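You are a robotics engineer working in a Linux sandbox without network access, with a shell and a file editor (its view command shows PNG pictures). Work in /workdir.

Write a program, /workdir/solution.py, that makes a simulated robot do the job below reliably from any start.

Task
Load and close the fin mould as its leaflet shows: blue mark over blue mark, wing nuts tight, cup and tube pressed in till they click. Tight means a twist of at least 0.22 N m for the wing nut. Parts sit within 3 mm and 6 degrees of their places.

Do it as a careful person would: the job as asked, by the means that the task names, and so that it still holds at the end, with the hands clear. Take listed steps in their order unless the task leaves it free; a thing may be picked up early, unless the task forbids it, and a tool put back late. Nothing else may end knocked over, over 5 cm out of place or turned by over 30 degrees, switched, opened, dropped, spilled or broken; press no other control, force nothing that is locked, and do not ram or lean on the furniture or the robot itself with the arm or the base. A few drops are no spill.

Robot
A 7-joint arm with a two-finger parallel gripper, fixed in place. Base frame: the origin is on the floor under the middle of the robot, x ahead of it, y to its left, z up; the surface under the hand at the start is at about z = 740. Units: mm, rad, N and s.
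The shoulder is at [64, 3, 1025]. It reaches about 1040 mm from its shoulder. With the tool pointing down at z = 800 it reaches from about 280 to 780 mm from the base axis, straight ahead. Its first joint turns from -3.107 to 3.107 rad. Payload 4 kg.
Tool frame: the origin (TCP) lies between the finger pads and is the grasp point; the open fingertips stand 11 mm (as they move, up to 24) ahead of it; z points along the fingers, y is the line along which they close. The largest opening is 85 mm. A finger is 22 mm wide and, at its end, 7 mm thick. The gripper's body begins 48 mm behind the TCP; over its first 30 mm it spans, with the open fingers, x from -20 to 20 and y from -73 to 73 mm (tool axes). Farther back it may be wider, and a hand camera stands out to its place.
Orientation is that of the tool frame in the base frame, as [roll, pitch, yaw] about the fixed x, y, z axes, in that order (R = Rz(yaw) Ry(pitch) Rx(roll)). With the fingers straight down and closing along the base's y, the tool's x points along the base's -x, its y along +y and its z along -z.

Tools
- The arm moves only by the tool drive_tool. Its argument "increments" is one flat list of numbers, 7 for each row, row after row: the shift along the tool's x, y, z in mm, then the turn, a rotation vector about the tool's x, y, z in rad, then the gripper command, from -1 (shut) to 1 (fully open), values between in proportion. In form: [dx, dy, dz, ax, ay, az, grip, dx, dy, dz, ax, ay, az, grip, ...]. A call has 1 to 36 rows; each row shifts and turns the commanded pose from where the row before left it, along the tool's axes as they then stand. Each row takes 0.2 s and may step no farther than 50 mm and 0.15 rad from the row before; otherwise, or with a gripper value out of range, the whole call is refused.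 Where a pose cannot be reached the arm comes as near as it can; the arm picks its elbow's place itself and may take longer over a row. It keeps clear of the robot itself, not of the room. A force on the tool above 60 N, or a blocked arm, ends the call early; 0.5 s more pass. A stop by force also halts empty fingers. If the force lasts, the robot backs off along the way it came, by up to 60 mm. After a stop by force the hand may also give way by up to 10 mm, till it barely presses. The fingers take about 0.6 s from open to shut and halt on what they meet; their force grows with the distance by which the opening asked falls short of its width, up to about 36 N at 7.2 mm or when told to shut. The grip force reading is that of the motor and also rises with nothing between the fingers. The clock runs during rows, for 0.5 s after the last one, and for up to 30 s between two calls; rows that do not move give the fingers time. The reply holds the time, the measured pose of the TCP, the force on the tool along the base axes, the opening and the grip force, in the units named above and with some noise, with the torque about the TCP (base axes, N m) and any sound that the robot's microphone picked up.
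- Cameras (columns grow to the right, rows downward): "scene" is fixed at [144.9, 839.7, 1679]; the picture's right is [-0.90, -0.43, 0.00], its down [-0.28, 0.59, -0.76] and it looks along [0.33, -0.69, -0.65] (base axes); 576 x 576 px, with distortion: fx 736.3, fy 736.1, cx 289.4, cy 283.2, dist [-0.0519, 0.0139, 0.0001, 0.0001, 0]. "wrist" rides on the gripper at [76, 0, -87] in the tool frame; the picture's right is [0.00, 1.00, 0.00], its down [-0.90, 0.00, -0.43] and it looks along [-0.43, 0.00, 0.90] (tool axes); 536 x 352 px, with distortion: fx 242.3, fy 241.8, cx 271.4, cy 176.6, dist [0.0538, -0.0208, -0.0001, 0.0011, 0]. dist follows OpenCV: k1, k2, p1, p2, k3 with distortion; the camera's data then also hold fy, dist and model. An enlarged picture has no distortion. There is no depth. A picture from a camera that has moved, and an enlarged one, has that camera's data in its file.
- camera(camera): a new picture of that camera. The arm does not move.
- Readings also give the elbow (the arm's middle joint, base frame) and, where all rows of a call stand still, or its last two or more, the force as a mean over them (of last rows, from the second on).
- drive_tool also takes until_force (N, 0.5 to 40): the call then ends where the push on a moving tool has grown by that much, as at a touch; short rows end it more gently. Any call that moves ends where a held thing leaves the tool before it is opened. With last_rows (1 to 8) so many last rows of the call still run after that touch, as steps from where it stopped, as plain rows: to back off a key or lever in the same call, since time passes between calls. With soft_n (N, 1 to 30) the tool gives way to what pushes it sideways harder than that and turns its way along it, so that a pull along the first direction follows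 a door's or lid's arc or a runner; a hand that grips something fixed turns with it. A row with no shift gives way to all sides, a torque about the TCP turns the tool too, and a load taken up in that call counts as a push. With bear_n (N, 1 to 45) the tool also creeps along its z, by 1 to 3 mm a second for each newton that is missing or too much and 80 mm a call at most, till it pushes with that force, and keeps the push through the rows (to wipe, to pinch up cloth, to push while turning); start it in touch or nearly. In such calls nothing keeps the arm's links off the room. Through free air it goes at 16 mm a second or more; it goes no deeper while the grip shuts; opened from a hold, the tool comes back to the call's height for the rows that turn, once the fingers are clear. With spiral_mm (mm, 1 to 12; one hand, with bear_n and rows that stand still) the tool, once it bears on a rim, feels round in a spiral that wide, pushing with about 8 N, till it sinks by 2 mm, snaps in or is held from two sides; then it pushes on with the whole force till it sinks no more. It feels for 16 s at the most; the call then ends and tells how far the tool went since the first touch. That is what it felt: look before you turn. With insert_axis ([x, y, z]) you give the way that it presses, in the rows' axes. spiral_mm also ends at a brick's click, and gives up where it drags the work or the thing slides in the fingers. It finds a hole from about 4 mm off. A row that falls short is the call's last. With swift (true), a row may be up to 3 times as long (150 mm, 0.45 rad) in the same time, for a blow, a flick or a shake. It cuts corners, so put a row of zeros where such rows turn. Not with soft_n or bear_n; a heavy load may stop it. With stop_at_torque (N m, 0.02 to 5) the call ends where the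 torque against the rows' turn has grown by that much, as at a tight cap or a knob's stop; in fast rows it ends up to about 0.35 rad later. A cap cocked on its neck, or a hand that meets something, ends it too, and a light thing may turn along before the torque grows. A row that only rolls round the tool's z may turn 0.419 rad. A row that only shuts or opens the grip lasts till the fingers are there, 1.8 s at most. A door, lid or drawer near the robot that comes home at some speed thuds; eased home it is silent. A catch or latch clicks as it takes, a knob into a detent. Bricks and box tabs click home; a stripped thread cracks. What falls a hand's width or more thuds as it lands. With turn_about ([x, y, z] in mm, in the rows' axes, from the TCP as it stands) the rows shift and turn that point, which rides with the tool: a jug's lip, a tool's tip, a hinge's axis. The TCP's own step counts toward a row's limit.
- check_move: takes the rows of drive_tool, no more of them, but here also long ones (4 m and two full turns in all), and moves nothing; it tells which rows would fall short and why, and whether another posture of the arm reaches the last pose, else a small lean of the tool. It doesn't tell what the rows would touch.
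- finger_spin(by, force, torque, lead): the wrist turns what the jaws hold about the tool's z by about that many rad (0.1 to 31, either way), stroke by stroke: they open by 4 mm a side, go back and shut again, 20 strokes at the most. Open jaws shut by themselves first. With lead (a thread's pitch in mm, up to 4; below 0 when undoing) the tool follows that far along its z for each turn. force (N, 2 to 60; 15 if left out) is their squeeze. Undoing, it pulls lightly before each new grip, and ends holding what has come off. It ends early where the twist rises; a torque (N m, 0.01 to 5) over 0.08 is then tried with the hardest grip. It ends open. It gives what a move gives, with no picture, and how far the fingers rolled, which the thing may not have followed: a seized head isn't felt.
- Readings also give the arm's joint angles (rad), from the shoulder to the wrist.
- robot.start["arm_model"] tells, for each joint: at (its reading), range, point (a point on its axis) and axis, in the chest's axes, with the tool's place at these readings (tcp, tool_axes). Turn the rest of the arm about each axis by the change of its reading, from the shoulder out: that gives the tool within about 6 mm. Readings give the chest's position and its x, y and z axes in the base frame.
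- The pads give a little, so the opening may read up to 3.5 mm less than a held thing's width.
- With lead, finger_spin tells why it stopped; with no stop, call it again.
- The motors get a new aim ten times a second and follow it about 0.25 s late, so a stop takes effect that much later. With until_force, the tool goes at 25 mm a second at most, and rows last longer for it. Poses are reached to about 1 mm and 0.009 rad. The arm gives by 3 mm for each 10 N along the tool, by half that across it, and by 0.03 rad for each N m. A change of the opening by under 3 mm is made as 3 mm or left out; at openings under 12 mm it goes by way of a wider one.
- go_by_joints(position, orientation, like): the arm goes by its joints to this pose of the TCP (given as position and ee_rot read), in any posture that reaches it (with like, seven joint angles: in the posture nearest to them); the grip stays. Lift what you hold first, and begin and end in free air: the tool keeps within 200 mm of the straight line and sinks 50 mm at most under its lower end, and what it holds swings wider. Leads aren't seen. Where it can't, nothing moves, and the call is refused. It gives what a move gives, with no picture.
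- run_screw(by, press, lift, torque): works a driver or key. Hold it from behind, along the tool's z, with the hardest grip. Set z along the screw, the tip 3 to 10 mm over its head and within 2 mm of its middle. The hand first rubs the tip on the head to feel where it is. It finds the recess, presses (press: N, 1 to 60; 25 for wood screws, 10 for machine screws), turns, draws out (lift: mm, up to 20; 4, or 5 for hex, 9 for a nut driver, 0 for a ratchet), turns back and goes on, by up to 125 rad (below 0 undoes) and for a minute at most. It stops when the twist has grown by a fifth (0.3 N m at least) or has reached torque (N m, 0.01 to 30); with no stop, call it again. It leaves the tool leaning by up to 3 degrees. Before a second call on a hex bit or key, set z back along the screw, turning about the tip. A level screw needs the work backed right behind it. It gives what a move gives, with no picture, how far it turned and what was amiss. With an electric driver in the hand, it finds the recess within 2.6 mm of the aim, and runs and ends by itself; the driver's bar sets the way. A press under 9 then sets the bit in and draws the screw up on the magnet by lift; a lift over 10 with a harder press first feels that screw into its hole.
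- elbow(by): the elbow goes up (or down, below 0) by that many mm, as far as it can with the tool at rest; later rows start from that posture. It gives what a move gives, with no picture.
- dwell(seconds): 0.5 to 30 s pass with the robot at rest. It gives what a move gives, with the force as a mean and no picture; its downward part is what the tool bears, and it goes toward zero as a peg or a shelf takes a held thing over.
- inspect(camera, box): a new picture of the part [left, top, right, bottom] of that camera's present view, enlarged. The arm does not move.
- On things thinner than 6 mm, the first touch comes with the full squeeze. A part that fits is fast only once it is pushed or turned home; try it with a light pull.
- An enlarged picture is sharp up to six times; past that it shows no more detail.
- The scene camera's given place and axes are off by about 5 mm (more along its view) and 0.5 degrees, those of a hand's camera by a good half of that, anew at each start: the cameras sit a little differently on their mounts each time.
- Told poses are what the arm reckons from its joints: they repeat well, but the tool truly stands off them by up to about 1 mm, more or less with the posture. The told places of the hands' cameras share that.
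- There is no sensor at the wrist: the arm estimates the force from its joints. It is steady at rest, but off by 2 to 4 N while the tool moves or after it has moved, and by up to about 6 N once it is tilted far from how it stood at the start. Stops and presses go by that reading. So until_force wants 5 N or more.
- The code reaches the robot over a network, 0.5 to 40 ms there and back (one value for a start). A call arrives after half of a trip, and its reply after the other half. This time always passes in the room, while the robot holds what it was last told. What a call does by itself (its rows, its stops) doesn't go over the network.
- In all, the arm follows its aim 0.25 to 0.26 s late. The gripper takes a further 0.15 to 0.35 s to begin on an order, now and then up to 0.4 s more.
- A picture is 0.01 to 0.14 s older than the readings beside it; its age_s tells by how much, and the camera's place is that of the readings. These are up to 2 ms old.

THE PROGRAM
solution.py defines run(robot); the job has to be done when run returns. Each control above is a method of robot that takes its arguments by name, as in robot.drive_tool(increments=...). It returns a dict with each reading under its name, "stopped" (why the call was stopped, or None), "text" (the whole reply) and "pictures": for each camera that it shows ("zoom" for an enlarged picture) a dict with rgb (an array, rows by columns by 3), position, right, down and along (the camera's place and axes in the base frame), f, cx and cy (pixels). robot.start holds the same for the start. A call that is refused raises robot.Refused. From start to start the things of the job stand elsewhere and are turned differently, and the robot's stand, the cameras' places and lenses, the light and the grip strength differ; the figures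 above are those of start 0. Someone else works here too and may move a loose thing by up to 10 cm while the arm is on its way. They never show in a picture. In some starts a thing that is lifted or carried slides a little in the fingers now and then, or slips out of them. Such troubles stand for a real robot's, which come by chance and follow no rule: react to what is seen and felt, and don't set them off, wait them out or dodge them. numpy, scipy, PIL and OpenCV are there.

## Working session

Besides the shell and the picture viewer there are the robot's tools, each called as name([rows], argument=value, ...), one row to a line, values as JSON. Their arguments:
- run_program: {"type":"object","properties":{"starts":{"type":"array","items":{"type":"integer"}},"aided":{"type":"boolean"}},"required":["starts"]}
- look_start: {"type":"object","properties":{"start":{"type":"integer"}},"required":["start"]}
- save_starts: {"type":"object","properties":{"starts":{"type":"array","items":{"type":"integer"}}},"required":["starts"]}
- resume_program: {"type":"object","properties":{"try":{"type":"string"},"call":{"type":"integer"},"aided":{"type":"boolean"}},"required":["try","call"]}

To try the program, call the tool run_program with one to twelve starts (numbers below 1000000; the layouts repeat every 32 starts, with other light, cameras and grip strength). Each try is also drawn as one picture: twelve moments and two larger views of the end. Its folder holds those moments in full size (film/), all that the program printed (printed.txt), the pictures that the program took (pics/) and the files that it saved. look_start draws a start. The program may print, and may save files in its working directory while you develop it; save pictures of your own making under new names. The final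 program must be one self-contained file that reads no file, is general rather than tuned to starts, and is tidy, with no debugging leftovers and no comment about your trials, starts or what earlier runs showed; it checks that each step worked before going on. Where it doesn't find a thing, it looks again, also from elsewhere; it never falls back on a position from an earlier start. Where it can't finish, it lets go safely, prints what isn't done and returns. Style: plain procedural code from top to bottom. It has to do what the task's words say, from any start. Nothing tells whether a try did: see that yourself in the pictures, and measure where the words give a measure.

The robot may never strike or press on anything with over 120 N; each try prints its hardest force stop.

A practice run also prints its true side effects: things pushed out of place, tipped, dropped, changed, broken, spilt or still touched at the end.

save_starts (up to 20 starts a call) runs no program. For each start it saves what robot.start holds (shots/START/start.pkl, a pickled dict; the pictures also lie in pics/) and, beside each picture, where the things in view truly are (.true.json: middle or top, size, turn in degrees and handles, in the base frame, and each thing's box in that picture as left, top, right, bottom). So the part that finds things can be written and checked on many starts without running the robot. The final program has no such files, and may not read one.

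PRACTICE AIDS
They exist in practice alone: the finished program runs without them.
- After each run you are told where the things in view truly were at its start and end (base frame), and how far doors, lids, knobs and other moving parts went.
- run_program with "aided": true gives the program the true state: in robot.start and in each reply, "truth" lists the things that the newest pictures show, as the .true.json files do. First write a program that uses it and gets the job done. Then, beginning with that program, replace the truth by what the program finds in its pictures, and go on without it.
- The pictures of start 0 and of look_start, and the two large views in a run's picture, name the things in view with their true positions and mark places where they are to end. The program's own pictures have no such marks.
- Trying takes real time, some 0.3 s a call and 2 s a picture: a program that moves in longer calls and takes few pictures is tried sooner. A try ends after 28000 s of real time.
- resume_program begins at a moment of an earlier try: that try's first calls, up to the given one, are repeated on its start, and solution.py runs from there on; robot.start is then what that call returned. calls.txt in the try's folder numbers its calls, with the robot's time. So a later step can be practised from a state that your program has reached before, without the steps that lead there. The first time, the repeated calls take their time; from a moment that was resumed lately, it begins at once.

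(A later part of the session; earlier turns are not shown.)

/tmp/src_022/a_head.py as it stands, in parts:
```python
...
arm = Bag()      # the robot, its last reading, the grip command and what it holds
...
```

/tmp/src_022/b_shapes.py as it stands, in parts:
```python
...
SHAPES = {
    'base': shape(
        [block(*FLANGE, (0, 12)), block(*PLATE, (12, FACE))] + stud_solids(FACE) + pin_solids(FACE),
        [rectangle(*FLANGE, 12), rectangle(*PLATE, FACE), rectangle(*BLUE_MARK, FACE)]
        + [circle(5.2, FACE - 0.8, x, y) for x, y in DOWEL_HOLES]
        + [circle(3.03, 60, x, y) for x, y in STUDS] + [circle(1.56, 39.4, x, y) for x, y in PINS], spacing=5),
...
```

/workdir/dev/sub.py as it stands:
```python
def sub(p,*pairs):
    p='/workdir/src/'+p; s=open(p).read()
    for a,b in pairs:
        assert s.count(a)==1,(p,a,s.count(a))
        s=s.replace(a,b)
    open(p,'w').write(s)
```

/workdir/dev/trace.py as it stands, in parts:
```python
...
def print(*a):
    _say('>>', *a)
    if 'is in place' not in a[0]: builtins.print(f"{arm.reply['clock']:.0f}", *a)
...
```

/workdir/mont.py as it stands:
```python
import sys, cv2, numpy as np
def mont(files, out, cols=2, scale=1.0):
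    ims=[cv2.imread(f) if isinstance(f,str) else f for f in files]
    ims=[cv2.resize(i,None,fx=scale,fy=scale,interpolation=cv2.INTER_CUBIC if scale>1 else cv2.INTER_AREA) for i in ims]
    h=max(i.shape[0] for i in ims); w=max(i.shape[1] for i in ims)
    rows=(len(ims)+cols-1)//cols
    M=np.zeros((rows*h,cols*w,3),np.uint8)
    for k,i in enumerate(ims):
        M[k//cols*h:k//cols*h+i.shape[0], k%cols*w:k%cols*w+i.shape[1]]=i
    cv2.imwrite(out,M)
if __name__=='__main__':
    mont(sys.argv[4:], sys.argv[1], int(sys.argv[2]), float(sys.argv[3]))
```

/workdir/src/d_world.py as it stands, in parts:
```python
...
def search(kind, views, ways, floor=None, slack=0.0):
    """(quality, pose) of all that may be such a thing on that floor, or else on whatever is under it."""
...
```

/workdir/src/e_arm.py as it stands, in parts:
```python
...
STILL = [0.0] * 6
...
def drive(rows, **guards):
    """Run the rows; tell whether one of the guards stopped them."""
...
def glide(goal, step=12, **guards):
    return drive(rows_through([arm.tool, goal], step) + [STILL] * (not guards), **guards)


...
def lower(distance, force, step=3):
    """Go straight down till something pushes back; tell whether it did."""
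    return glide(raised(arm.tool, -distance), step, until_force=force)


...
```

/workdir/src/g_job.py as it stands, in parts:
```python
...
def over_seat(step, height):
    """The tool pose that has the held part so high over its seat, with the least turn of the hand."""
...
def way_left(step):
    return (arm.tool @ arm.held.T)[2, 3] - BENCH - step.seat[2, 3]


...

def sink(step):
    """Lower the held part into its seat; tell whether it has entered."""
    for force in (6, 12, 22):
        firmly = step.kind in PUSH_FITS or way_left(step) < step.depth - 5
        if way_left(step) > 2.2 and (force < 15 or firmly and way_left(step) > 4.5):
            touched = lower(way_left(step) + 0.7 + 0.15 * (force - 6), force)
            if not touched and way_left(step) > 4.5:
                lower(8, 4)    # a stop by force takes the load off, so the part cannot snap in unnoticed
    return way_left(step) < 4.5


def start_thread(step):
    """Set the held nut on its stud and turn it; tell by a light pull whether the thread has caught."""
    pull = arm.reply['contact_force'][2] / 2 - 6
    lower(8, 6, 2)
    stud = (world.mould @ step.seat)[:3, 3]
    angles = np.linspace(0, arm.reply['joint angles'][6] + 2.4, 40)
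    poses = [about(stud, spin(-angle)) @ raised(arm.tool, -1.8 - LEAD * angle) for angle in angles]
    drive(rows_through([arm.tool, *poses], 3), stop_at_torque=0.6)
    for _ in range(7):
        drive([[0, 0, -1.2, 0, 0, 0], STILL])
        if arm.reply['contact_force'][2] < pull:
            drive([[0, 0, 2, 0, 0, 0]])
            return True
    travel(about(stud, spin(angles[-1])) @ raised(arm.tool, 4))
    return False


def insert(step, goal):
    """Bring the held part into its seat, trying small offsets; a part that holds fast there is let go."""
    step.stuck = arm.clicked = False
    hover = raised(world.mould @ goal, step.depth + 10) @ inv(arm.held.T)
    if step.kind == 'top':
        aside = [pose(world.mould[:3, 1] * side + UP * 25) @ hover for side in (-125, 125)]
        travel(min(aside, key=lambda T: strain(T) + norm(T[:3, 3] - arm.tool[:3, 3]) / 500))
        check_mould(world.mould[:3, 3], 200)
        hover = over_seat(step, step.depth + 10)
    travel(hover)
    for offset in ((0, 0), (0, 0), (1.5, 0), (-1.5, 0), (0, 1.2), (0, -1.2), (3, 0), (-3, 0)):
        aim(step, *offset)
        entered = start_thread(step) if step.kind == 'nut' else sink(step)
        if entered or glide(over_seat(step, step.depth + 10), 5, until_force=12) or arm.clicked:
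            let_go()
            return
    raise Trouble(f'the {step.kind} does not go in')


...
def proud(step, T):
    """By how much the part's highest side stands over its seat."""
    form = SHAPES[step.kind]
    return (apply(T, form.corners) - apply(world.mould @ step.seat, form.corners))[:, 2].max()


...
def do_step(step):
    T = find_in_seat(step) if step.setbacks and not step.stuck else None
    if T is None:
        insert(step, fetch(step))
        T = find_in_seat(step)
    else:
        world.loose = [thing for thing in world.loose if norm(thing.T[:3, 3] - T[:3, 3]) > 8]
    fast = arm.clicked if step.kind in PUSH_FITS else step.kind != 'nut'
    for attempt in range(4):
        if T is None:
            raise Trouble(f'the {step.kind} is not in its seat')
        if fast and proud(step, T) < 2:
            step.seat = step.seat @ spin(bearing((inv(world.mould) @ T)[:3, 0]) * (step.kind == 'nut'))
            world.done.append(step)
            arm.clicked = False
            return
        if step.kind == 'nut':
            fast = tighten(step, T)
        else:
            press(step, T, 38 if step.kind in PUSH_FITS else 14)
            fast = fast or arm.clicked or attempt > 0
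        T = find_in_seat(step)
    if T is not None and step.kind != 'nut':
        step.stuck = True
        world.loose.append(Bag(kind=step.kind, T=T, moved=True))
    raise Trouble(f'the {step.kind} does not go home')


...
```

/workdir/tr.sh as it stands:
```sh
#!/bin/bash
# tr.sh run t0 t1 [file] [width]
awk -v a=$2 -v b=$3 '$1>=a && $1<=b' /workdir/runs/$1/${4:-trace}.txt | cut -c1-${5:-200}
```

```bash
cd /workdir && ./tr.sh 026_start44 730 1045 trace 230 | grep -v "unwind\|fit_mould"; echo; ./tr.sh 026_start18 470 510 trace 230 | grep -v "unwind\|fit_mould"
```

```text
 737.1   measure_load() -> None [-0.32 -0.03 51.69] z[ 0.    0.01 -1.  ] x[ 1. -0.  0.] w12.8 q0.63 n39 #69
 738.5 take(tube[715.9,-172.5,750.0 h-5 t0.0],way(c0.14 w13 o27 pick[715.9,-172.5,802.6 h-95 t0.0] place[537.7,12.4,836.6 h-93 t0.0]),..) -> None [714.9,-171.9,829.5 h-95 t0.5] F[-2.1, 1.7, 0.0] Tz-0.19 w12.8 q[-0.   1.3 -1.4]
 743.1   measure_load() -> None [-0.26 -0.09 51.69] z[ 0.    0.01 -1.  ] x[ 1. -0.  0.] w12.8 q0.66 n39 #70
 746.9 aim(tube,0,0) -> None 
 748.2   lower(10.71,6) -> True [539.0,11.9,843.3 h-93 t0.2] F[-0.8, 3.4, 0.9] Tz0.1 w12.8 q[-0.1  0.8 -1.7]
 749.6   lower(9.21,12) -> True [539.1,12.0,843.3 h-93 t0.2] F[-1.4, 4.0, 1.4] Tz0.07 w12.8 q[-0.1  0.8 -1.7]
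 750.9   lower(10.71,22) -> False [539.3,12.5,842.6 h-93 t0.3] F[-6.7, 4.9, 20.1] Tz0.08 w12.8 q[-0.1  0.8 -1.7]
 752.3   lower(8,4) -> True [539.0,12.8,837.6 h-93 t0.0] F[-2.3, 3.7, 0.3] Tz0.03 w12.8 q[-0.1  0.8 -1.7]
 752.3 sink(tube) -> True left 1.9
 757.7 find_in_seat(tube) -> None q0.05 n72 #73
 757.7 >> At the tube: the tube is not in its seat
 814.3   recheck(tube[547.2,9.0,800.5 h-70 t87.8],..,6,3) -> None q0.78 n80 #75
 814.3 survey() -> None block[711.2,-152.7,740.0 h-78 t0.0] tube[547.1,8.8,798.8 h-33 t89.8] leaflet [786.3,94.8,740.0 h7 t0.0]
 818.0 find_in_seat(tube) -> None q0.13 n66 #77
 821.6 recheck(tube[547.1,8.8,798.8 h-33 t89.8],..,6,3) -> None q0.80 n80 #78
 821.6 plan_move(tube[547.2,8.5,798.7 h-25 t90.0],..,False,0) -> way(c5.60 w13 o20 pick[571.0,60.7,818.2 h66 t52.5] place[536.7,-6.9,841.3 h87 t37.5]) 
 855.3   recheck(tube[547.2,8.5,798.7 h-114 t90.0],..,1.50) -> None q0.82 n69 #79
 860.0   measure_load() -> None [-19.32  -1.48  57.08] z[ 0.61 -0.01 -0.79] x[ 0.79 -0.    0.61] w12.8 q0.37 n50 #80
 861.0 take(tube[547.2,8.5,798.7 h-25 t90.0],way(c5.60 w13 o20 pick[571.0,60.7,818.2 h66 t52.5] place[536.7,-6.9,841.3 h87 t37.5]),..) -> None [570.4,60.5,826.1 h64 t52.2] F[-0.4, 3.5, -2.2] Tz0.02 w12.8 q[0.2 1.8 0.7]
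 866.4   measure_load() -> None [-17.7    0.69  57.83] z[ 0.57 -0.01 -0.82] x[ 0.82 -0.    0.57] w12.8 q0.82 n67 #81
 867.8   measure_load() -> None [-17.69   0.66  57.84] z[ 0.57 -0.01 -0.82] x[ 0.82 -0.    0.57] w12.8 q0.83 n67 #83
 871.9 aim(tube,0,0) -> None 
 873.1   lower(11.07,6) -> True [536.5,-6.1,850.2 h87 t35.0] F[-0.8, 4.1, 2.7] Tz0.07 w12.8 q[-0.5  1.   2. ]
 874.5   lower(10.27,12) -> True [537.3,-6.0,849.7 h87 t35.2] F[-2.5, 3.7, 1.0] Tz-0.12 w12.8 q[-0.5  1.   2. ]
 875.8   lower(11.33,22) -> False [538.3,-4.9,848.8 h87 t35.7] F[-2.6, 5.1, 21.3] Tz-0.06 w13.3 q[-0.5  1.   2. ]
 876.9   lower(8,4) -> False [538.5,-4.2,841.1 h87 t35.8] F[-1.7, 5.9, 21.3] Tz-0.11 w13.3 q[-0.5  0.9  2. ]
 876.9 sink(tube) -> True left -0.2
 883.8 find_in_seat(tube) -> None q0.05 n69 #86
 883.8 >> At the tube: the tube is not in its seat
 934.8   recheck(tube[537.7,16.1,798.5 h2 t89.0],..,6,3) -> None q0.77 n81 #88
 934.8 survey() -> None block[711.6,-152.8,740.0 h-78 t0.0] tube[537.5,16.0,798.3 h-19 t89.7] leaflet [790.3,95.3,740.0 h7 t0.0]
 938.2 find_in_seat(tube) -> None q0.04 n66 #90
 941.5 recheck(tube[537.5,16.0,798.3 h-19 t89.7],..,6,3) -> None q0.78 n79 #91
 941.5 plan_move(tube[537.3,15.9,798.1 h-28 t89.9],..,False,4) -> way(c6.41 w50 o64 pick[548.5,38.3,815.3 h-26 t0.1] place[520.0,-230.0,763.7 h-30 t0.0]) VIA
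 974.1   recheck(tube[537.3,15.9,798.1 h-26 t89.9],..,1.50) -> None q0.75 n64 #92
 985.0   measure_load() -> None [-0.41 24.81 17.25] z[-0.01 -1.   -0.  ] x[ 1.   -0.01 -0.  ] w50.0 q0.76 n42 #93
 986.2 take(tube[537.3,15.9,798.1 h-28 t89.9],way(c6.41 w50 o64 pick[548.5,38.3,815.3 h-26 t0.1] place[520.0,-230.0,763.7 h-30 t0.0]),..) -> None [548.6,38.2,832.2 h-27 t0.6] F[-1.3, 3.2, -1.4] Tz0.09 w50.0 q[ 0.4  0.9 -0.3]
 992.3   measure_load() -> None [-0.17 24.48 16.5 ] z[-0.01 -1.   -0.  ] x[ 1.   -0.01 -0.  ] w50.0 q0.73 n43 #94
 994.9   lower(12.01,6) -> False [520.5,-230.5,762.7 h-31 t0.4] F[-2.0, 3.1, 5.7] Tz0.03 w50.0 q[0.4 0.8 0.2]
 997.8 put_down([507.5,-251.7,746.5 h-30 t90.0]) -> None 
1001.5 recheck(tube[507.7,-251.5,746.4 h-30 t89.8],..,6,3) -> None q0.77 n80 #95
1001.5 plan_move(tube[507.3,-252.2,746.9 h-30 t90.0],..,False,-1) -> way(c2.36 w13 o27 pick[532.4,-209.5,767.8 h60 t45.0] place[530.9,-7.5,833.6 h72 t45.0]) 
1004.9   recheck(tube[507.3,-252.2,746.9 h-120 t90.0],..,1.50) -> None q0.82 n69 #96
1009.5   measure_load() -> None [-20.55   0.12  49.39] z[ 0.71 -0.   -0.71] x[0.71 0.   0.71] w12.8 q0.69 n41 #97
1010.4 take(tube[507.3,-252.2,746.9 h-30 t90.0],way(c2.36 w13 o27 pick[532.4,-209.5,767.8 h60 t45.0] place[530.9,-7.5,833.6 h72 t45.0]),..) -> None [531.6,-209.5,776.8 h58 t44.9] F[-1.7, 3.7, -1.8] Tz0.09 w12.8 q[0.3 1.1 0.8]
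1016.2   measure_load() -> None [-20.43   0.29  49.5 ] z[ 0.71 -0.01 -0.71] x[0.71 0.   0.71] w12.8 q0.71 n40 #98
1018.3   measure_load() -> None [-20.44   0.29  49.5 ] z[ 0.71 -0.01 -0.71] x[0.71 0.   0.71] w12.8 q0.74 n40 #100
1022.4 aim(tube,0,0) -> None 
1024.0   lower(11.44,6) -> True [531.4,-7.3,834.6 h72 t45.0] F[-1.3, 3.5, 2.7] Tz-0.26 w12.8 q[-0.5  0.8  2.2]
1024.0 sink(tube) -> True left 1.1
1031.0 find_in_seat(tube) -> [537.7,12.4,786.6 h-93 t0.2] dz 2.6 proud 2.6 q0.81 n69 #103
1038.3     !! heard: snap [539.4,13.3,858.2 h75 t0.7] F[-6.2, 1.6, 26.0] Tz-0.01 w0.0 q[-0.1  0.9  1.2] CLICK
1038.3   lower(23.72,38,2) -> False [539.4,13.3,858.2 h75 t0.7] F[-6.2, 1.6, 26.0] Tz-0.01 w0.0 q[-0.1  0.9  1.2] CLICK
1039.6 press(tube,[537.7,12.4,786.6 h-93 t0.2],38) -> None [536.0,12.6,870.8 h75 t0.5] F[-1.1, 2.3, -0.4] Tz0.04 w0.0 q[-0.1  0.9  1.2] CLICK
1042.4 find_in_seat(tube) -> [537.7,12.2,784.4 h-94 t0.1] dz 0.4 proud 0.4 q0.81 n69 #105
1042.4 >> The tube is in place.
1043.8 >> The mould is loaded and closed.

 475.9   measure_load() -> None [-4.36  0.07 30.49] z[ 0.26  0.   -0.97] x[-0. -1. -0.] w42.0 q0.61 n138 #52
 477.0 take(nut[821.4,-166.5,740.0 h98 t0.0],way(c3.90 w42 o56 pick[817.4,-167.0,770.0 h8 t15.0] place[580.0,-241.0,770.0 h-90 t15.0]),..) -> None [816.0,-166.6,789.0 h8 t14.8] F[-0.5, 1.6, 0.1] Tz-0.2 w42.0 q[-0.1  1.1  0.4]
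 482.2   measure_load() -> None [-4.29  0.3  30.51] z[ 0.25  0.   -0.97] x[ 0. -1. -0.] w42.0 q0.64 n138 #53
 484.9   lower(11.51,6) -> False [581.1,-241.5,770.6 h-90 t14.8] F[-0.3, 0.5, 3.8] Tz0.1 w42.0 q[ 0.5  0.7 -1.1]
 487.3 put_down([580.0,-245.0,740.0 h0 t0.0]) -> None 
 490.8 recheck(nut[580.8,-245.1,740.0 h0 t0.0],..,6,3) -> None q0.69 n155 #54
 490.8 plan_move(nut[581.2,-245.8,741.0 h0 t0.0],..,True,-1) -> way(c0.85 w15 o29 pick[581.2,-245.8,770.1 h0 t0.0] place[757.5,-41.2,821.1 h104 t0.0]) 
 494.5   recheck(nut[581.2,-245.8,741.0 h0 t0.0],..,1.50) -> None q0.66 n155 #55
 501.4   measure_load() -> None [ 1.15  0.03 29.2 ] z[-0.  0. -1.] x[ 1. -0. -0.] w15.1 q0.65 n109 #56
 502.6 take(nut[581.2,-245.8,741.0 h0 t0.0],way(c0.85 w15 o29 pick[581.2,-245.8,770.1 h0 t0.0] place[757.5,-41.2,821.1 h104 t0.0]),..) -> None [580.8,-246.0,793.3 h0 t0.3] F[0.9, -0.4, -0.8] Tz-0.06 w15.1 q[-0.1  0.9  0.4]
 507.4   measure_load() -> None [ 1.82  0.17 29.06] z[-0.09 -0.   -1.  ] x[ 1.    0.01 -0.09] w15.1 q0.60 n99 #57
 509.2   measure_load() -> None [ 1.78  0.17 29.08] z[-0.09  0.   -1.  ] x[ 1.    0.01 -0.09] w15.1 q0.58 n99 #59
 509.2 >> At the nut: the nut has turned in the fingers
```

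```bash
cd /workdir && python3 - <<'EOF'
import glob,re,collections
st=collections.defaultdict(list)
for f in sorted(glob.glob('runs/02[56]*/trace.txt')):
    seq=[]
    for l in open(f):
        m=re.search(r'aim\((\w+),',l)
        if m: seq=[]
        m=re.search(r' lower\(([\d.]+),(\d+)\) -> (\w+)',l)
        if m: seq.append(m.group(2)+m.group(3)[0])
        m=re.search(r' sink\((\w+)\) -> (\w+) left (\S+)',l)
        if m: st[m.group(1)].append(('/'.join(seq)+'='+m.group(2)[0],f.split('/')[1],m.group(3)))
for k,v in st.items():
    print(k,collections.Counter(x[0] for x in v).most_common())
    if k in('cup','tube'): print('   ',[x for x in v if '22' in x[0]])
EOF
./tr.sh 026_start44 742 755 detail 170; grep -n "74[0-9]\.\|75[0-3]\." runs/026_start44/calls.txt | cut -c1-160 | head -20
```

```text
dowel [('6F=T', 38), ('6T=T', 9), ('6T/12F=T', 1)]
bush [('6F=T', 44), ('6T/12F=T', 3), ('6T=T', 1)]
core [('6F=T', 18), ('6T/12F=T', 4), ('6T=T', 2), ('6T/12T=F', 2)]
top [('6F=T', 21), ('6T=T', 4)]
cup [('6F=T', 13), ('6T/12T/22F/4T=F', 9), ('6T=T', 5), ('6T/12T/22F=F', 3), ('6T/12T/22T=F', 2), ('6T/12T/22F=T', 2), ('6T/12F=T', 2), ('6F/12F=T', 1), ('6T/12T/22F/4T=T', 1)]
    [('6T/12T/22T=F', '025_start12', '7.6'), ('6T/12T/22F=T', '025_start12', '0.8'), ('6T/12T/22F=F', '025_start14', '8.1'), ('6T/12T/22F=F', '025_start14', '7.4'), ('6T/12T/22F=T', '025_start14', '1.2'), ('6T/12T/22F=F', '025_start4', '7.1'), ('6T/12T/22T=F', '025_start8', '7.7'), ('6T/12T/22F/4T=F', '026_start1', '6.6'), ('6T/12T/22F/4T=F', '026_start1', '7.2'), ('6T/12T/22F/4T=F', '026_start1', '8.2'), ('6T/12T/22F/4T=T', '026_start16', '-0.3'), ('6T/12T/22F/4T=F', '026_start18', '6.8'), ('6T/12T/22F/4T=F', '026_start18', '7.2'), ('6T/12T/22F/4T=F', '026_start18', '7.1'), ('6T/12T/22F/4T=F', '026_start18',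 '6.9'), ('6T/12T/22F/4T=F', '026_start18', '6.8'), ('6T/12T/22F/4T=F', '026_start18', '6.9')]
tube [('6T/12F=T', 8), ('6T=T', 6), ('6T/12T/22F/4T=F', 6), ('6F=T', 5), ('6T/12T/22F=F', 2), ('6T/12T/22F=T', 2), ('6T/12T/22F/4T=T', 2), ('6T/12T=T', 1), ('6T/12T/22F/4F=T', 1)]
    [('6T/12T/22F=F', '025_start11', '7.6'), ('6T/12T/22F=F', '025_start12', '7.0'), ('6T/12T/22F/4T=F', '026_start14', '6.1'), ('6T/12T/22F/4T=F', '026_start14', '6.1'), ('6T/12T/22F/4T=F', '026_start14', '6.9'), ('6T/12T/22F/4T=F', '026_start14', '7.4'), ('6T/12T/22F/4T=F', '026_start14', '6.0'), ('6T/12T/22F/4T=F', '026_start16', '6.1'), ('6T/12T/22F=T', '026_start17', '0.9'), ('6T/12T/22F=T', '026_start2', '0.9'), ('6T/12T/22F/4T=T', '026_start44', '1.9'), ('6T/12T/22F/4F=T', '026_start44', '-0.2'), ('6T/12T/22F/4T=T', '026_start46', '-2.1')]
 743.1 travel [538.3,12.8,852.5 h-93 t0.2] F[-0.8, 2.3, -0.7] Tz-0.09 w12.8 q[-0.1  0.9 -1.7] g24.9 
 744.2 aim/settle/glide [537.4,11.9,846.7 h-93 t0.2] F[-1.9, 2.0, 1.4] Tz-0.06 w12.8 q[-0.1  0.8 -1.7] g25.5 
 745.1 aim/settle/glide [537.6,11.8,846.9 h-93 t0.5] F[-1.2, 2.3, -0.8] Tz-0.11 w12.8 q[-0.1  0.8 -1.7] g26.0 
 746.0 aim/settle/glide [537.5,11.9,846.9 h-93 t0.5] F[-1.2, 2.4, -0.8] Tz-0.12 w12.8 q[-0.1  0.8 -1.7] g25.3 
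 746.9 aim/settle/glide [538.9,11.8,845.7 h-93 t0.2] F[-0.7, 3.6, 0.2] Tz0.04 w12.8 q[-0.1  0.8 -1.7] g25.7 
 748.2 sink/lower/glide [539.0,11.9,843.3 h-93 t0.2] F[-0.8, 3.4, 0.9] Tz0.1 w12.8 q[-0.1  0.8 -1.7] g25.7 stopped in row 4: the force on the tool changed by as much a
 749.6 sink/lower/glide [539.1,12.0,843.3 h-93 t0.2] F[-1.4, 4.0, 1.4] Tz0.07 w12.8 q[-0.1  0.8 -1.7] g26.1 stopped in row 4: the force on the tool changed by as much a
 750.9 sink/lower/glide [539.3,12.5,842.6 h-93 t0.3] F[-6.7, 4.9, 20.1] Tz0.08 w12.8 q[-0.1  0.8 -1.7] g26.2 
 752.3 sink/lower/glide [539.0,12.8,837.6 h-93 t0.0] F[-2.3, 3.7, 0.3] Tz0.03 w12.8 q[-0.1  0.8 -1.7] g25.4 stopped in row 3: the force on the tool changed by as much a
 753.4 let_go/jaws [538.6,11.5,837.7 h-93 t0.5] F[-0.7, 3.3, -0.6] Tz0.01 w20.7 q[-0.   0.8 -1.7] g0.2 
 754.7 let_go/glide [538.3,12.1,867.5 h-93 t0.5] F[-1.0, 3.0, -1.4] Tz0.03 w20.7 q[-0.   0.9 -1.7] g0.0 
494:494 743.1 s drive_tool
495:495 743.1 s inspect
496:496 743.2 s inspect
497:497 744.2 s drive_tool
498:498 745.1 s drive_tool
499:499 746.0 s drive_tool
500:500 746.9 s drive_tool
501:501 748.2 s drive_tool
502:502 749.6 s drive_tool
503:503 750.9 s drive_tool
504:504 752.3 s drive_tool
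505:505 753.4 s drive_tool
```

```bash
cd /workdir && cat > solution.py <<'EOF'
import numpy as np
from scipy.spatial.transform import Rotation
def show(r):
    print([l for l in r['text'].splitlines() if l.split(':')[0] not in ('ee_rot','joint angles','elbow','chest position','chest axes','ft_torque','gripper_force') and 'joints allow' not in l], r['stopped'])
def run(robot):
    r = robot.start; show(r)
    R = Rotation.from_euler('xyz', r['ee_rot']).as_matrix()
    down = (R.T @ [0, 0, -1.0]).tolist()
    r = robot.drive_tool(increments=[0,0,0,0,0,0,-1]*2, bear_n=10, spiral_mm=3, insert_axis=down); show(r)
    r = robot.drive_tool(increments=[0,0,0,0,0,0,-1]*2); show(r)
    r = robot.drive_tool(increments=[0,0,0,0,0,0,-0.4]); show(r)
    r = robot.drive_tool(increments=[*(-10*np.array(down)),0,0,0,-0.4]*4); show(r)
EOF
for s in 026_start18 026_start1 026_start14; do grep -n "sink(\(cup\|tube\))" runs/$s/trace.txt | head -8; done
```

```text
173: 827.1 sink(cup) -> False left 6.8
181: 837.2 sink(cup) -> False left 7.2
189: 847.5 sink(cup) -> False left 7.1
197: 855.8 sink(cup) -> False left 6.9
205: 866.1 sink(cup) -> False left 6.8
213: 876.2 sink(cup) -> False left 6.9
218: 882.7 sink(cup) -> True left 0.1
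237: 936.4 sink(tube) -> True left 1.4
177: 856.6 sink(cup) -> False left 6.6
185: 867.0 sink(cup) -> False left 7.2
193: 877.7 sink(cup) -> False left 8.2
198: 884.2 sink(cup) -> True left 1.6
216: 938.4 sink(tube) -> True left 1.1
125: 713.9 sink(cup) -> True left 1.5
146: 768.0 sink(tube) -> False left 6.1
154: 778.3 sink(tube) -> False left 6.1
162: 788.5 sink(tube) -> False left 6.9
174: 805.6 sink(tube) -> False left 7.4
186: 823.0 sink(tube) -> False left 6.0
195: 835.6 sink(tube) -> True left -0.2
```

resume_program(try="026_start44", call=501)

```text
start 44: the program ran to its end; ended at 757 s after 4 calls; force stops 0; side effects: none; picture: runs/027_start44/film.png
truly, at the start (base frame, mm): fin mould middle [526.0, 65.0, 770.0], turned -93.0 degrees; steel dowel middle [382.0, 170.0, 758.0], turned 139.0 degrees; steel dowel middle [393.0, 109.0, 758.0], turned 32.0 degrees; brass bush middle [406.0, -72.0, 749.0], turned -163.0 degrees; brass bush middle [623.0, -125.0, 749.0], turned -44.0 degrees; green fin core middle [530.0, -219.0, 749.0], turned 38.0 degrees; mould top middle [660.0, 289.0, 764.0], turned -2.0 degrees; wing nut middle [650.0, 75.0, 751.0], turned -97.0 degrees; wing nut middle [566.0, -109.0, 751.0], turned 124.0 degrees; red pouring cup middle [738.0, -41.0, 755.0], turned -143.0 degrees; white vent tube middle [715.0, -172.0, 775.0], turned -78.0 degrees; zinc anode middle [465.0, -380.0, 748.0], turned -10.0 degrees; black cleat middle [585.0, -380.0, 748.0], turned 5.0 degrees; drilled block middle [711.0, -154.0, 749.0], turned -78.0 degrees
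truly, at the end (base frame, mm): fin mould middle [526.0, 65.0, 770.0], turned -93.0 degrees; steel dowel middle [558.0, -27.0, 776.0], turned 31.0 degrees; steel dowel middle [567.0, 153.0, 776.0], turned -59.0 degrees; mould top middle [527.0, 65.0, 798.0], turned -93.0 degrees; wing nut middle [523.0, 159.0, 803.0], turned 99.0 degrees; wing nut middle [514.0, -29.0, 803.0], turned -87.0 degrees; red pouring cup middle [521.0, 115.0, 804.0], turned -3.0 degrees; white vent tube middle [538.0, 13.0, 810.0], turned -73.0 degrees; drilled block middle [711.0, -154.0, 749.0], turned -78.0 degrees; fin mould leaflet middle [902.0, -57.0, 873.0], turned -83.0 degrees; black cleat middle [585.0, -380.0, 748.0], turned 5.0 degrees; zinc anode middle [465.0, -380.0, 748.0], turned -10.0 degrees
truly, parts that move: brown mailer left inner wall turns from 90 (shut) to 0 (open) degrees: 0 at the start, 0 to 0 on the way, 0 at the end; brown mailer left wall top turns from 90 (shut) to 0 (open) degrees: 0 at the start, 0 to 0 on the way, 0 at the end; brown mailer left outer wall turns from 90 (shut) to 0 (open) degrees: -0 at the start, -0 to -0 on the way, -0 at the end
['clock: 748.2', 'position: [538.7, 11.8, 843.4]', 'contact_force: [-0.8, 3.4, 0.9]', 'grip_width: 12.8', "stopped in row 4: the force on the tool changed by as much as was asked; the commanded pose now lies on the row's line, as far along as the tool got"] stopped in row 4: the force on the tool changed by as much as was asked; the commanded pose now lies on the row's line, as far along as the tool got
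['clock: 754.1', 'position: [537.6, 14.4, 836.4]', 'contact_force: [-0.5, 3.1, 0.9]', 'mean force: [-1.98, 2.49, 7.9]', 'grip_width: 12.8', 'the tool went since the first touch: [-1.5, 2.6, -7.0]', 'stopped in row 2: it sank and bears again, or is held from two sides; the commanded pose is now the measured one'] stopped in row 2: it sank and bears again, or is held from two sides; the commanded pose is now the measured one
['clock: 755.0', 'position: [537.6, 14.4, 836.4]', 'contact_force: [-1.0, 3.2, 0.7]', 'mean force: [-0.68, 3.12, 0.75]', 'grip_width: 12.8'] None
['clock: 756.1', 'position: [537.5, 14.4, 836.3]', 'contact_force: [-1.0, 3.4, -0.3]', 'mean force: [-0.96, 3.35, 0.0]', 'grip_width: 26.0'] None
['clock: 757.5', 'position: [537.3, 14.7, 876.2]', 'contact_force: [-1.0, 3.3, -1.3]', 'grip_width: 26.0'] None
```

```bash
cd /workdir && ./tr.sh 026_start18 812 884 trace 170 | grep -v "fit_mould\|,22)\|,12)\|8,4"; ./tr.sh 026_start14 750 836 trace 170 | grep -v "fit_mould\|,22)\|,12)\|8,4"; grep " 82[2-4]\." runs/026_start18/calls.txt; grep " 76[3-5]\." runs/026_start14/calls.txt;  grep " 85[1-3]\." runs/026_start1/calls.txt; ./tr.sh 026_start1 850 853 trace 150
```

```text
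 815.0   measure_load() -> None [-18.68   0.1   34.11] z[ 0.71 -0.   -0.7 ] x[ 0.7  -0.    0.71] w31.9 q0.86 n112 #81
 817.9   measure_load() -> None [-18.69   0.08  34.1 ] z[ 0.71 -0.   -0.7 ] x[ 0.7  -0.    0.71] w31.9 q0.87 n112 #83
 822.1 aim(cup,0,0) -> None 
 823.5   lower(10.76,6) -> True [627.9,40.4,828.2 h-46 t45.4] F[-5.0, 0.6, 1.7] Tz0.38 w31.9 q[ 0.1  0.7 -2.3]
 827.1 sink(cup) -> False left 6.8
 828.2   measure_load() -> None [-18.71   0.04  34.08] z[ 0.71 -0.   -0.7 ] x[ 0.7  -0.    0.71] w31.9 q0.86 n112 #85
 832.4 aim(cup,0,0) -> None 
 833.6   lower(11.62,6) -> True [628.9,39.3,828.5 h-46 t45.3] F[-4.2, -0.1, 1.2] Tz0.44 w31.9 q[ 0.1  0.7 -2.3]
 837.2 sink(cup) -> False left 7.2
 838.3   measure_load() -> None [-18.53  -0.09  34.28] z[ 0.71 -0.   -0.7 ] x[ 0.7  -0.    0.71] w31.9 q0.85 n111 #87
 842.4 aim(cup,1.50,0) -> None 
 843.8   lower(11.38,6) -> True [627.1,40.8,828.2 h-46 t45.9] F[-2.2, 0.1, 2.0] Tz0.25 w31.9 q[ 0.2  0.7 -2.4]
 847.5 sink(cup) -> False left 7.1
 848.6   measure_load() -> None [-18.55  -0.06  34.26] z[ 0.71 -0.   -0.7 ] x[ 0.7  -0.    0.71] w31.9 q0.85 n112 #89
 850.9 aim(cup,-1.50,0) -> None 
 852.2   lower(11.68,6) -> True [629.0,37.8,828.2 h-46 t45.9] F[-4.0, -0.7, 2.3] Tz0.51 w31.9 q[ 0.2  0.7 -2.4]
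 855.8 sink(cup) -> False left 6.9
 856.9   measure_load() -> None [-18.3   -0.03  34.52] z[ 0.71 -0.   -0.7 ] x[ 0.7  -0.    0.71] w31.9 q0.85 n111 #91
 861.0 aim(cup,0,1.20) -> None 
 862.4   lower(11.61,6) -> True [627.3,38.8,828.0 h-47 t45.4] F[-3.3, 0.9, 1.6] Tz0.22 w31.9 q[ 0.2  0.7 -2.3]
 866.1 sink(cup) -> False left 6.8
 867.2   measure_load() -> None [-18.36  -0.19  34.46] z[ 0.71 -0.   -0.7 ] x[ 0.7  -0.    0.71] w31.9 q0.85 n111 #93
 871.2 aim(cup,0,-1.20) -> None 
 872.7   lower(12.13,6) -> True [628.1,40.5,828.2 h-47 t45.6] F[-3.6, -0.5, 1.8] Tz0.41 w31.9 q[ 0.2  0.7 -2.3]
 876.2 sink(cup) -> False left 6.9
 877.3   measure_load() -> None [-18.33  -0.16  34.49] z[ 0.71 -0.   -0.7 ] x[ 0.7  -0.    0.71] w31.9 q0.85 n111 #95
 881.4 aim(cup,3,0) -> None 
 882.7   lower(11.55,6) -> False [625.5,41.0,821.3 h-46 t45.5] F[-1.9, -2.8, 3.7] Tz0.31 w31.9 q[ 0.2  0.6 -2.4]
 882.7 sink(cup) -> True left 0.1
 753.4   measure_load() -> None [ 0.33  0.04 53.1 ] z[-0.  0. -1.] x[ 1.   -0.01 -0.  ] w12.8 q0.60 n40 #65
 754.8 take(tube[604.7,-198.4,750.0 h-42 t0.0],way(c0.15 w13 o27 pick[604.7,-198.4,802.6 h-12 t0.0] place[527.5,20.0,836.6 h72 t0.0]),..) -> None [604.2,-198.0,831.0 h-12
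 759.0   measure_load() -> None [ 0.06  0.07 53.84] z[-0.  0. -1.] x[ 1. -0. -0.] w12.8 q0.57 n40 #66
 763.0 aim(tube,0,0) -> None 
 764.3   lower(11.26,6) -> True [526.7,20.2,844.0 h72 t0.2] F[0.2, 1.7, 1.6] Tz0.06 w12.8 q[-0.5  0.9  0.9]
 768.0 sink(tube) -> False left 6.1
 769.1   measure_load() -> None [ 0.34  0.01 53.1 ] z[-0.  0. -1.] x[ 1.   -0.01 -0.  ] w12.8 q0.53 n40 #68
 773.2 aim(tube,0,0) -> None 
 774.6   lower(11.80,6) -> True [527.2,19.9,843.7 h72 t0.2] F[-1.2, 1.3, 0.6] Tz0.1 w12.8 q[-0.5  0.9  0.9]
 778.3 sink(tube) -> False left 6.1
 779.4   measure_load() -> None [ 0.23 -0.19 52.35] z[-0.  0. -1.] x[ 1.   -0.01 -0.  ] w12.4 q0.51 n39 #70
 783.6 aim(tube,1.50,0) -> None 
 784.9   lower(11.55,6) -> True [527.4,19.0,843.7 h72 t0.2] F[0.0, 1.2, 2.0] Tz0.08 w12.4 q[-0.5  0.9  0.9]
 788.5 sink(tube) -> False left 6.9
 789.6   measure_load() -> None [-2.55 -0.15 51.51] z[ 0.08  0.   -1.  ] x[ 1.   -0.01  0.08] w12.4 q0.55 n38 #72
 792.1   measure_load() -> None [ 1.35 -0.31 52.42] z[-0.  0. -1.] x[ 1.   -0.01 -0.  ] w12.4 q0.47 n39 #74
 794.5   measure_load() -> None [-2.62 -0.17 51.5 ] z[ 0.08  0.   -1.  ] x[ 1.   -0.01  0.08] w12.4 q0.53 n38 #76
 800.7 aim(tube,-1.50,0) -> None 
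 802.0   lower(12.06,6) -> True [527.5,20.2,842.9 h72 t5.1] F[-1.0, 0.8, 2.2] Tz0.15 w12.4 q[-0.5  0.8  1. ]
 805.6 sink(tube) -> False left 7.4
 806.7   measure_load() -> None [ 1.32 -0.34 53.18] z[-0.  0. -1.] x[ 1.   -0.01 -0.  ] w12.4 q0.44 n41 #78
 809.1   measure_load() -> None [-2.94 -0.13 52.25] z[ 0.08  0.   -1.  ] x[ 1.   -0.01  0.08] w12.4 q0.56 n38 #80
 811.5   measure_load() -> None [ 1.41 -0.34 53.19] z[-0.  0. -1.] x[ 1.   -0.01 -0.  ] w12.4 q0.45 n41 #82
 818.0 aim(tube,0,1.20) -> None 
 819.4   lower(11.51,6) -> True [528.1,18.9,843.2 h72 t0.4] F[0.3, 0.2, 2.5] Tz0.14 w12.4 q[-0.5  0.9  0.9]
 823.0 sink(tube) -> False left 6.0
 824.1   measure_load() -> None [-2.99 -0.12 52.24] z[ 0.08  0.   -1.  ] x[ 1.   -0.01  0.08] w12.4 q0.56 n38 #84
 826.5   measure_load() -> None [ 0.39 -0.3  53.86] z[-0.  0. -1.] x[ 1.   -0.01 -0.  ] w12.4 q0.48 n40 #86
 828.6   measure_load() -> None [-3.02 -0.14 52.24] z[ 0.08  0.   -1.  ] x[ 1.   -0.01  0.08] w12.4 q0.56 n38 #88
 833.9 aim(tube,0,-1.20) -> None 
 835.6   lower(11.89,6) -> True [526.3,18.4,836.1 h72 t4.9] F[0.5, 0.3, 1.6] Tz0.2 w12.4 q[-0.5  0.8  1. ]
 835.6 sink(tube) -> True left -0.2
574 822.1 s drive_tool
575 823.5 s drive_tool
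576 824.9 s drive_tool
498 763.0 s drive_tool
499 764.3 s drive_tool
500 765.7 s drive_tool
609 851.6 s drive_tool
610 852.9 s drive_tool
 851.6 aim(cup,0,0) -> None 
 852.9   lower(11.71,6) -> True [683.8,103.0,832.8 h161 t29.6] F[-2.8, -2.1, -1.5] Tz0.1 w31.5 q[-0.2  0.5  1.7]
```

```bash
cd /workdir && sed -i 's/spiral_mm=3/spiral_mm=4/' solution.py
```

```text
(no output)
```

resume_program(try="026_start18", call=575)

```text
start 18: the program ran to its end; ended at 835 s after 4 calls; force stops 0; side effects: fin cup is still touched; picture: runs/028_start18/film.png
truly, at the start (base frame, mm): fin mould middle [680.0, 15.0, 770.0], turned -30.0 degrees; steel dowel middle [642.0, -207.0, 758.0], turned -1.0 degrees; steel dowel middle [404.0, -180.0, 758.0], turned -161.0 degrees; brass bush middle [517.0, -166.0, 749.0], turned -170.0 degrees; brass bush middle [637.0, -354.0, 749.0], turned 152.0 degrees; green fin core middle [495.0, -319.0, 749.0], turned -6.0 degrees; mould top middle [564.0, 352.0, 764.0], turned 27.0 degrees; wing nut middle [525.0, -231.0, 751.0], turned -169.0 degrees; wing nut middle [820.0, -166.0, 751.0], turned -82.0 degrees; red pouring cup middle [745.0, -164.0, 755.0], turned 180.0 degrees; white vent tube middle [705.0, -248.0, 775.0], turned -90.0 degrees; drilled block middle [705.0, -230.0, 749.0], turned -90.0 degrees
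truly, at the end (base frame, mm): fin mould middle [680.0, 14.0, 770.0], turned -31.0 degrees; steel dowel middle [621.0, 91.0, 776.0], turned 17.0 degrees; steel dowel middle [776.0, -1.0, 776.0], turned 100.0 degrees; mould top middle [681.0, 14.0, 798.0], turned -31.0 degrees; wing nut middle [595.0, 55.0, 803.0], turned -89.0 degrees; wing nut middle [757.0, -40.0, 803.0], turned -105.0 degrees; red pouring cup middle [632.0, 33.0, 844.0], turned 43.0 degrees; white vent tube middle [705.0, -248.0, 775.0], turned -90.0 degrees; drilled block middle [705.0, -230.0, 749.0], turned -90.0 degrees; fin mould leaflet middle [968.0, -76.0, 873.0], turned -90.0 degrees
truly, parts that move: brown mailer left inner wall turns from 90 (shut) to 0 (open) degrees: 0 at the start, 0 to 0 on the way, 0 at the end; brown mailer left wall top turns from 90 (shut) to 0 (open) degrees: 0 at the start, 0 to 0 on the way, 0 at the end; brown mailer left outer wall turns from 90 (shut) to 0 (open) degrees: -0 at the start, -0 to -0 on the way, -0 at the end
['clock: 823.5', 'position: [628.0, 40.2, 828.4]', 'contact_force: [-5.0, 0.6, 1.7]', 'grip_width: 31.9', "stopped in row 4: the force on the tool changed by as much as was asked; the commanded pose now lies on the row's line, as far along as the tool got"] stopped in row 4: the force on the tool changed by as much as was asked; the commanded pose now lies on the row's line, as far along as the tool got
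['clock: 831.6', 'position: [624.7, 41.5, 821.6]', 'contact_force: [-3.0, -0.6, 4.3]', 'mean force: [-4.53, -0.51, 8.71]', 'grip_width: 31.9', 'the tool went since the first touch: [-3.1, 1.3, -6.7]', 'stopped in row 2: it sank and bears again, or is held from two sides; the commanded pose is now the measured one'] stopped in row 2: it sank and bears again, or is held from two sides; the commanded pose is now the measured one
['clock: 832.5', 'position: [624.7, 41.6, 821.6]', 'contact_force: [-2.8, -0.8, 4.4]', 'mean force: [-2.94, -0.71, 4.28]', 'grip_width: 31.9'] None
['clock: 833.7', 'position: [624.7, 41.6, 821.5]', 'contact_force: [-2.9, -0.7, 5.1]', 'mean force: [-2.95, -0.71, 4.91]', 'grip_width: 31.9'] None
['clock: 835.0', 'position: [624.0, 41.9, 860.3]', 'contact_force: [-3.1, 1.8, 0.9]', 'grip_width: 31.9'] None
```

resume_program(try="026_start14", call=499)

```text
start 14: the program ran to its end; ended at 771 s after 4 calls; force stops 0; side effects: none; picture: runs/029_start14/film.png
truly, at the start (base frame, mm): fin mould middle [534.0, 74.0, 770.0], turned -108.0 degrees; steel dowel middle [403.0, -298.0, 758.0], turned 23.0 degrees; steel dowel middle [559.0, -114.0, 758.0], turned 121.0 degrees; brass bush middle [345.0, -136.0, 749.0], turned 95.0 degrees; brass bush middle [459.0, -305.0, 749.0], turned -129.0 degrees; green fin core middle [339.0, -39.0, 749.0], turned 102.0 degrees; mould top middle [477.0, 358.0, 764.0], turned 52.0 degrees; wing nut middle [496.0, -209.0, 751.0], turned 1.0 degrees; wing nut middle [459.0, -101.0, 751.0], turned -153.0 degrees; red pouring cup middle [579.0, -294.0, 759.0], turned -32.0 degrees; white vent tube middle [605.0, -198.0, 775.0], turned -90.0 degrees; drilled block middle [605.0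, -180.0, 749.0], turned -90.0 degrees; zinc anode middle [415.0, -380.0, 748.0], turned -10.0 degrees; black cleat middle [535.0, -380.0, 748.0], turned 5.0 degrees; fin mould leaflet middle [804.0, 54.0, 873.0], turned -77.0 degrees
truly, at the end (base frame, mm): fin mould middle [532.0, 74.0, 770.0], turned -108.0 degrees; steel dowel middle [593.0, 149.0, 776.0], turned 151.0 degrees; brass bush middle [533.0, 124.0, 774.0], turned -75.0 degrees; mould top middle [531.0, 74.0, 798.0], turned -108.0 degrees; wing nut middle [496.0, -13.0, 803.0], turned 73.0 degrees; wing nut middle [553.0, 166.0, 803.0], turned -71.0 degrees; red pouring cup middle [539.0, 124.0, 804.0], turned -23.0 degrees; white vent tube middle [528.0, 21.0, 810.0], turned -5.0 degrees; drilled block middle [605.0, -180.0, 749.0], turned -90.0 degrees; fin mould leaflet middle [804.0, 54.0, 873.0], turned -77.0 degrees; black cleat middle [535.0, -380.0, 748.0], turned 5.0 degrees; zinc anode middle [415.0, -380.0, 748.0], turned -10.0 degrees
truly, parts that move: brown mailer left inner wall turns from 90 (shut) to 0 (open) degrees: 0 at the start, 0 to 0 on the way, 0 at the end; brown mailer left wall top turns from 90 (shut) to 0 (open) degrees: 0 at the start, 0 to 0 on the way, 0 at the end; brown mailer left back ear turns from 90 (shut) to 0 (open) degrees: 0 at the start, 0 to 0 on the way, 0 at the end
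['clock: 764.3', 'position: [526.7, 20.2, 844.2]', 'contact_force: [0.2, 1.7, 1.6]', 'grip_width: 12.8', "stopped in row 4: the force on the tool changed by as much as was asked; the commanded pose now lies on the row's line, as far along as the tool got"] stopped in row 4: the force on the tool changed by as much as was asked; the commanded pose now lies on the row's line, as far along as the tool got
['clock: 767.2', 'position: [526.6, 20.2, 838.2]', 'contact_force: [-0.8, 0.2, 1.9]', 'mean force: [-2.08, 0.61, 9.3]', 'grip_width: 12.8', 'the tool went since the first touch: [-0.3, 0.1, -5.9]', 'stopped in row 2: it sank and bears again, or is held from two sides; the commanded pose is now the measured one'] stopped in row 2: it sank and bears again, or is held from two sides; the commanded pose is now the measured one
['clock: 768.1', 'position: [526.7, 20.1, 838.2]', 'contact_force: [-0.7, 0.5, 1.9]', 'mean force: [-0.78, 0.35, 1.96]', 'grip_width: 12.8'] None
['clock: 769.2', 'position: [526.7, 20.1, 838.2]', 'contact_force: [-0.5, 0.4, 1.4]', 'mean force: [-0.58, 0.45, 1.49]', 'grip_width: 25.6'] None
['clock: 770.6', 'position: [526.4, 20.8, 878.5]', 'contact_force: [-0.9, 1.1, 0.6]', 'grip_width: 25.6'] None
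```

resume_program(try="026_start1", call=610)

```text
start 1: the program ran to its end; ended at 862 s after 4 calls; force stops 0; side effects: fin cup is still touched; picture: runs/030_start1/film.png
truly, at the start (base frame, mm): fin mould middle [640.0, 109.0, 770.0], turned 161.0 degrees; steel dowel middle [509.0, -38.0, 758.0], turned -146.0 degrees; steel dowel middle [428.0, 28.0, 758.0], turned -132.0 degrees; brass bush middle [434.0, -22.0, 749.0], turned -84.0 degrees; brass bush middle [460.0, 22.0, 749.0], turned 2.0 degrees; green fin core middle [427.0, -190.0, 749.0], turned -147.0 degrees; mould top middle [617.0, 407.0, 764.0], turned -123.0 degrees; wing nut middle [562.0, -167.0, 751.0], turned -154.0 degrees; wing nut middle [586.0, -85.0, 751.0], turned -89.0 degrees; red pouring cup middle [654.0, -306.0, 755.0], turned 0.0 degrees; white vent tube middle [708.0, -177.0, 775.0], turned -117.0 degrees
truly, at the end (base frame, mm): fin mould middle [641.0, 109.0, 770.0], turned 161.0 degrees; steel dowel middle [714.0, 45.0, 776.0], turned -130.0 degrees; steel dowel middle [544.0, 104.0, 776.0], turned -155.0 degrees; mould top middle [641.0, 108.0, 798.0], turned 161.0 degrees; wing nut middle [554.0, 147.0, 803.0], turned -77.0 degrees; wing nut middle [732.0, 86.0, 803.0], turned 64.0 degrees; red pouring cup middle [690.0, 100.0, 845.0], turned 61.0 degrees; white vent tube middle [708.0, -177.0, 775.0], turned -117.0 degrees; fin mould leaflet middle [926.0, 58.0, 873.0], turned -97.0 degrees; drilled block middle [716.0, -161.0, 749.0], turned -117.0 degrees
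truly, parts that move: brown mailer left inner wall turns from 90 (shut) to 0 (open) degrees: 0 at the start, 0 to 0 on the way, 0 at the end; brown mailer left wall top turns from 90 (shut) to 0 (open) degrees: 0 at the start, 0 to 0 on the way, 0 at the end; brown mailer left outer wall turns from 90 (shut) to 0 (open) degrees: -0 at the start, -0 to -0 on the way, -0 at the end
['clock: 852.9', 'position: [683.8, 102.6, 832.8]', 'contact_force: [-2.8, -2.1, -1.5]', 'grip_width: 31.5', "stopped in row 4: the force on the tool changed by as much as was asked; the commanded pose now lies on the row's line, as far along as the tool got"] stopped in row 4: the force on the tool changed by as much as was asked; the commanded pose now lies on the row's line, as far along as the tool got
['clock: 858.9', 'position: [682.5, 103.1, 826.4]', 'contact_force: [-1.2, -2.2, -0.1]', 'mean force: [-6.19, -2.56, 5.35]', 'grip_width: 31.5', 'the tool went since the first touch: [-1.1, 0.1, -6.2]', 'stopped in row 2: it sank and bears again, or is held from two sides; the commanded pose is now the measured one'] stopped in row 2: it sank and bears again, or is held from two sides; the commanded pose is now the measured one
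['clock: 859.8', 'position: [682.6, 103.1, 826.5]', 'contact_force: [-1.3, -2.1, -0.7]', 'mean force: [-1.2, -2.23, -0.55]', 'grip_width: 31.5'] None
['clock: 860.5', 'position: [682.6, 103.1, 826.5]', 'contact_force: [-1.3, -2.0, -0.9]', 'mean force: [-1.22, -2.13, -0.82]', 'grip_width: 31.5'] None
['clock: 862.0', 'position: [682.2, 103.1, 865.8]', 'contact_force: [-3.9, -0.3, -0.9]', 'grip_width: 31.5'] None
```

```bash
cd /workdir && cat > /tmp/ed.py <<'EOF'
exec(open('/workdir/dev/sub.py').read())
s=open('/workdir/src/g_job.py').read()
a=s.index('def sink(step):'); b=s.index('def start_thread')
sub('g_job.py',
(s[a:b],'''def sink(step):
    """Lower the held part into its seat, feeling round for it from the rim; tell whether it has entered."""
    for force in (6, 12):
        if way_left(step) > 2.2:
            lower(way_left(step) + 0.7 + 0.15 * (force - 6), force)
    if way_left(step) > 4:
        drive([STILL] * 2, bear_n=12, spiral_mm=4, insert_axis=(-arm.tool[2, :3]).tolist())
    return way_left(step) < 4


'''),
('''        entered = start_thread(step) if step.kind == 'nut' else sink(step)
        if entered or glide(over_seat(step, step.depth + 10), 5, until_force=12) or arm.clicked:
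''','''        hanging = arm.reply['contact_force'][2]
        entered = start_thread(step) if step.kind == 'nut' else sink(step)
        pull = float(np.clip(10 + arm.reply['contact_force'][2] - hanging, 10, 30))
        if entered or glide(over_seat(step, step.depth + 10), 5, until_force=pull) or arm.clicked:
'''),
('''        if fast and proud(step, T) < 2:
''','''        if fast and proud(step, T) < max(2, SHAPES[step.kind].radius / 30):
'''))
EOF
python3 /tmp/ed.py; grep -h "start_thread" runs/02[56]*/trace.txt | awk '{print $4}' | sort | uniq -c; cat dev/t31.py; python3 mont.py v/a.png 4 0.7 runs/026_start2/o007* runs/026_start2/o009* runs/026_start2/o01[0-3]* runs/026_start17/o007* runs/026_start17/o009*
```

```text
      1 False
     48 True
exec(open('/workdir/dev/off.py').read())
# replay later surveys: t31.py run index[,index]
start=pickle.load(open(sorted(glob.glob('/workdir/shots/*/start.pkl'))[0],'rb'))
joints=np.array(start['arm_model']['point'])
arm.shoulder=np.array(start['chest position'])+(*joints[0,:2],joints[1,2]); arm.upper,arm.fore=norm(joints[3]-joints[1]),norm(joints[5]-joints[3]); arm.hand=norm(start['arm_model']['tcp']-joints[5])
arm.reply={'joint angles':[0]*7}; arm.width=85; arm.held=None
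def restore(run,i):
    global S,scan
    S=scans(run); st=pickle.load(open(f'/workdir/runs/{run}/surveys.pkl','rb'))[i]
    world.mould=st['mould']; world.done=[Bag(kind=k,seat=s) for k,s in st['done']]; world.loose=[Bag(kind=k,T=T) for k,T in st['loose']]
    world.mirages=list(st['mirages']); world.mishap=st.get("mishap",np.array([550,0,800])); world.obstacles=[]; world.leaflet=[]; world.first_views=S[0] if i else []; world.scans=i
    scan=lambda: S[i]
    return {t.kind+str(t.T[:2,3].round(-1)) for t in world.loose}
calibrate=lambda v: None; borne_out=lambda t: True
def replay(run,i):
    restore(run,i); known=list(world.loose); t=time.time(); survey()
    print(run,i,'new:',' '.join(t.kind+sh(t.T)+str(apply(t.T,SHAPES[t.kind].middle).round()) for t in world.loose if t not in known),'lost:',[t.kind for t in known if t not in world.loose],f'{time.time()-t:.0f}s')
if __name__=='__main__' and len(sys.argv)>2:
    for i in sys.argv[2].split(','): replay(sys.argv[1],int(i))
```

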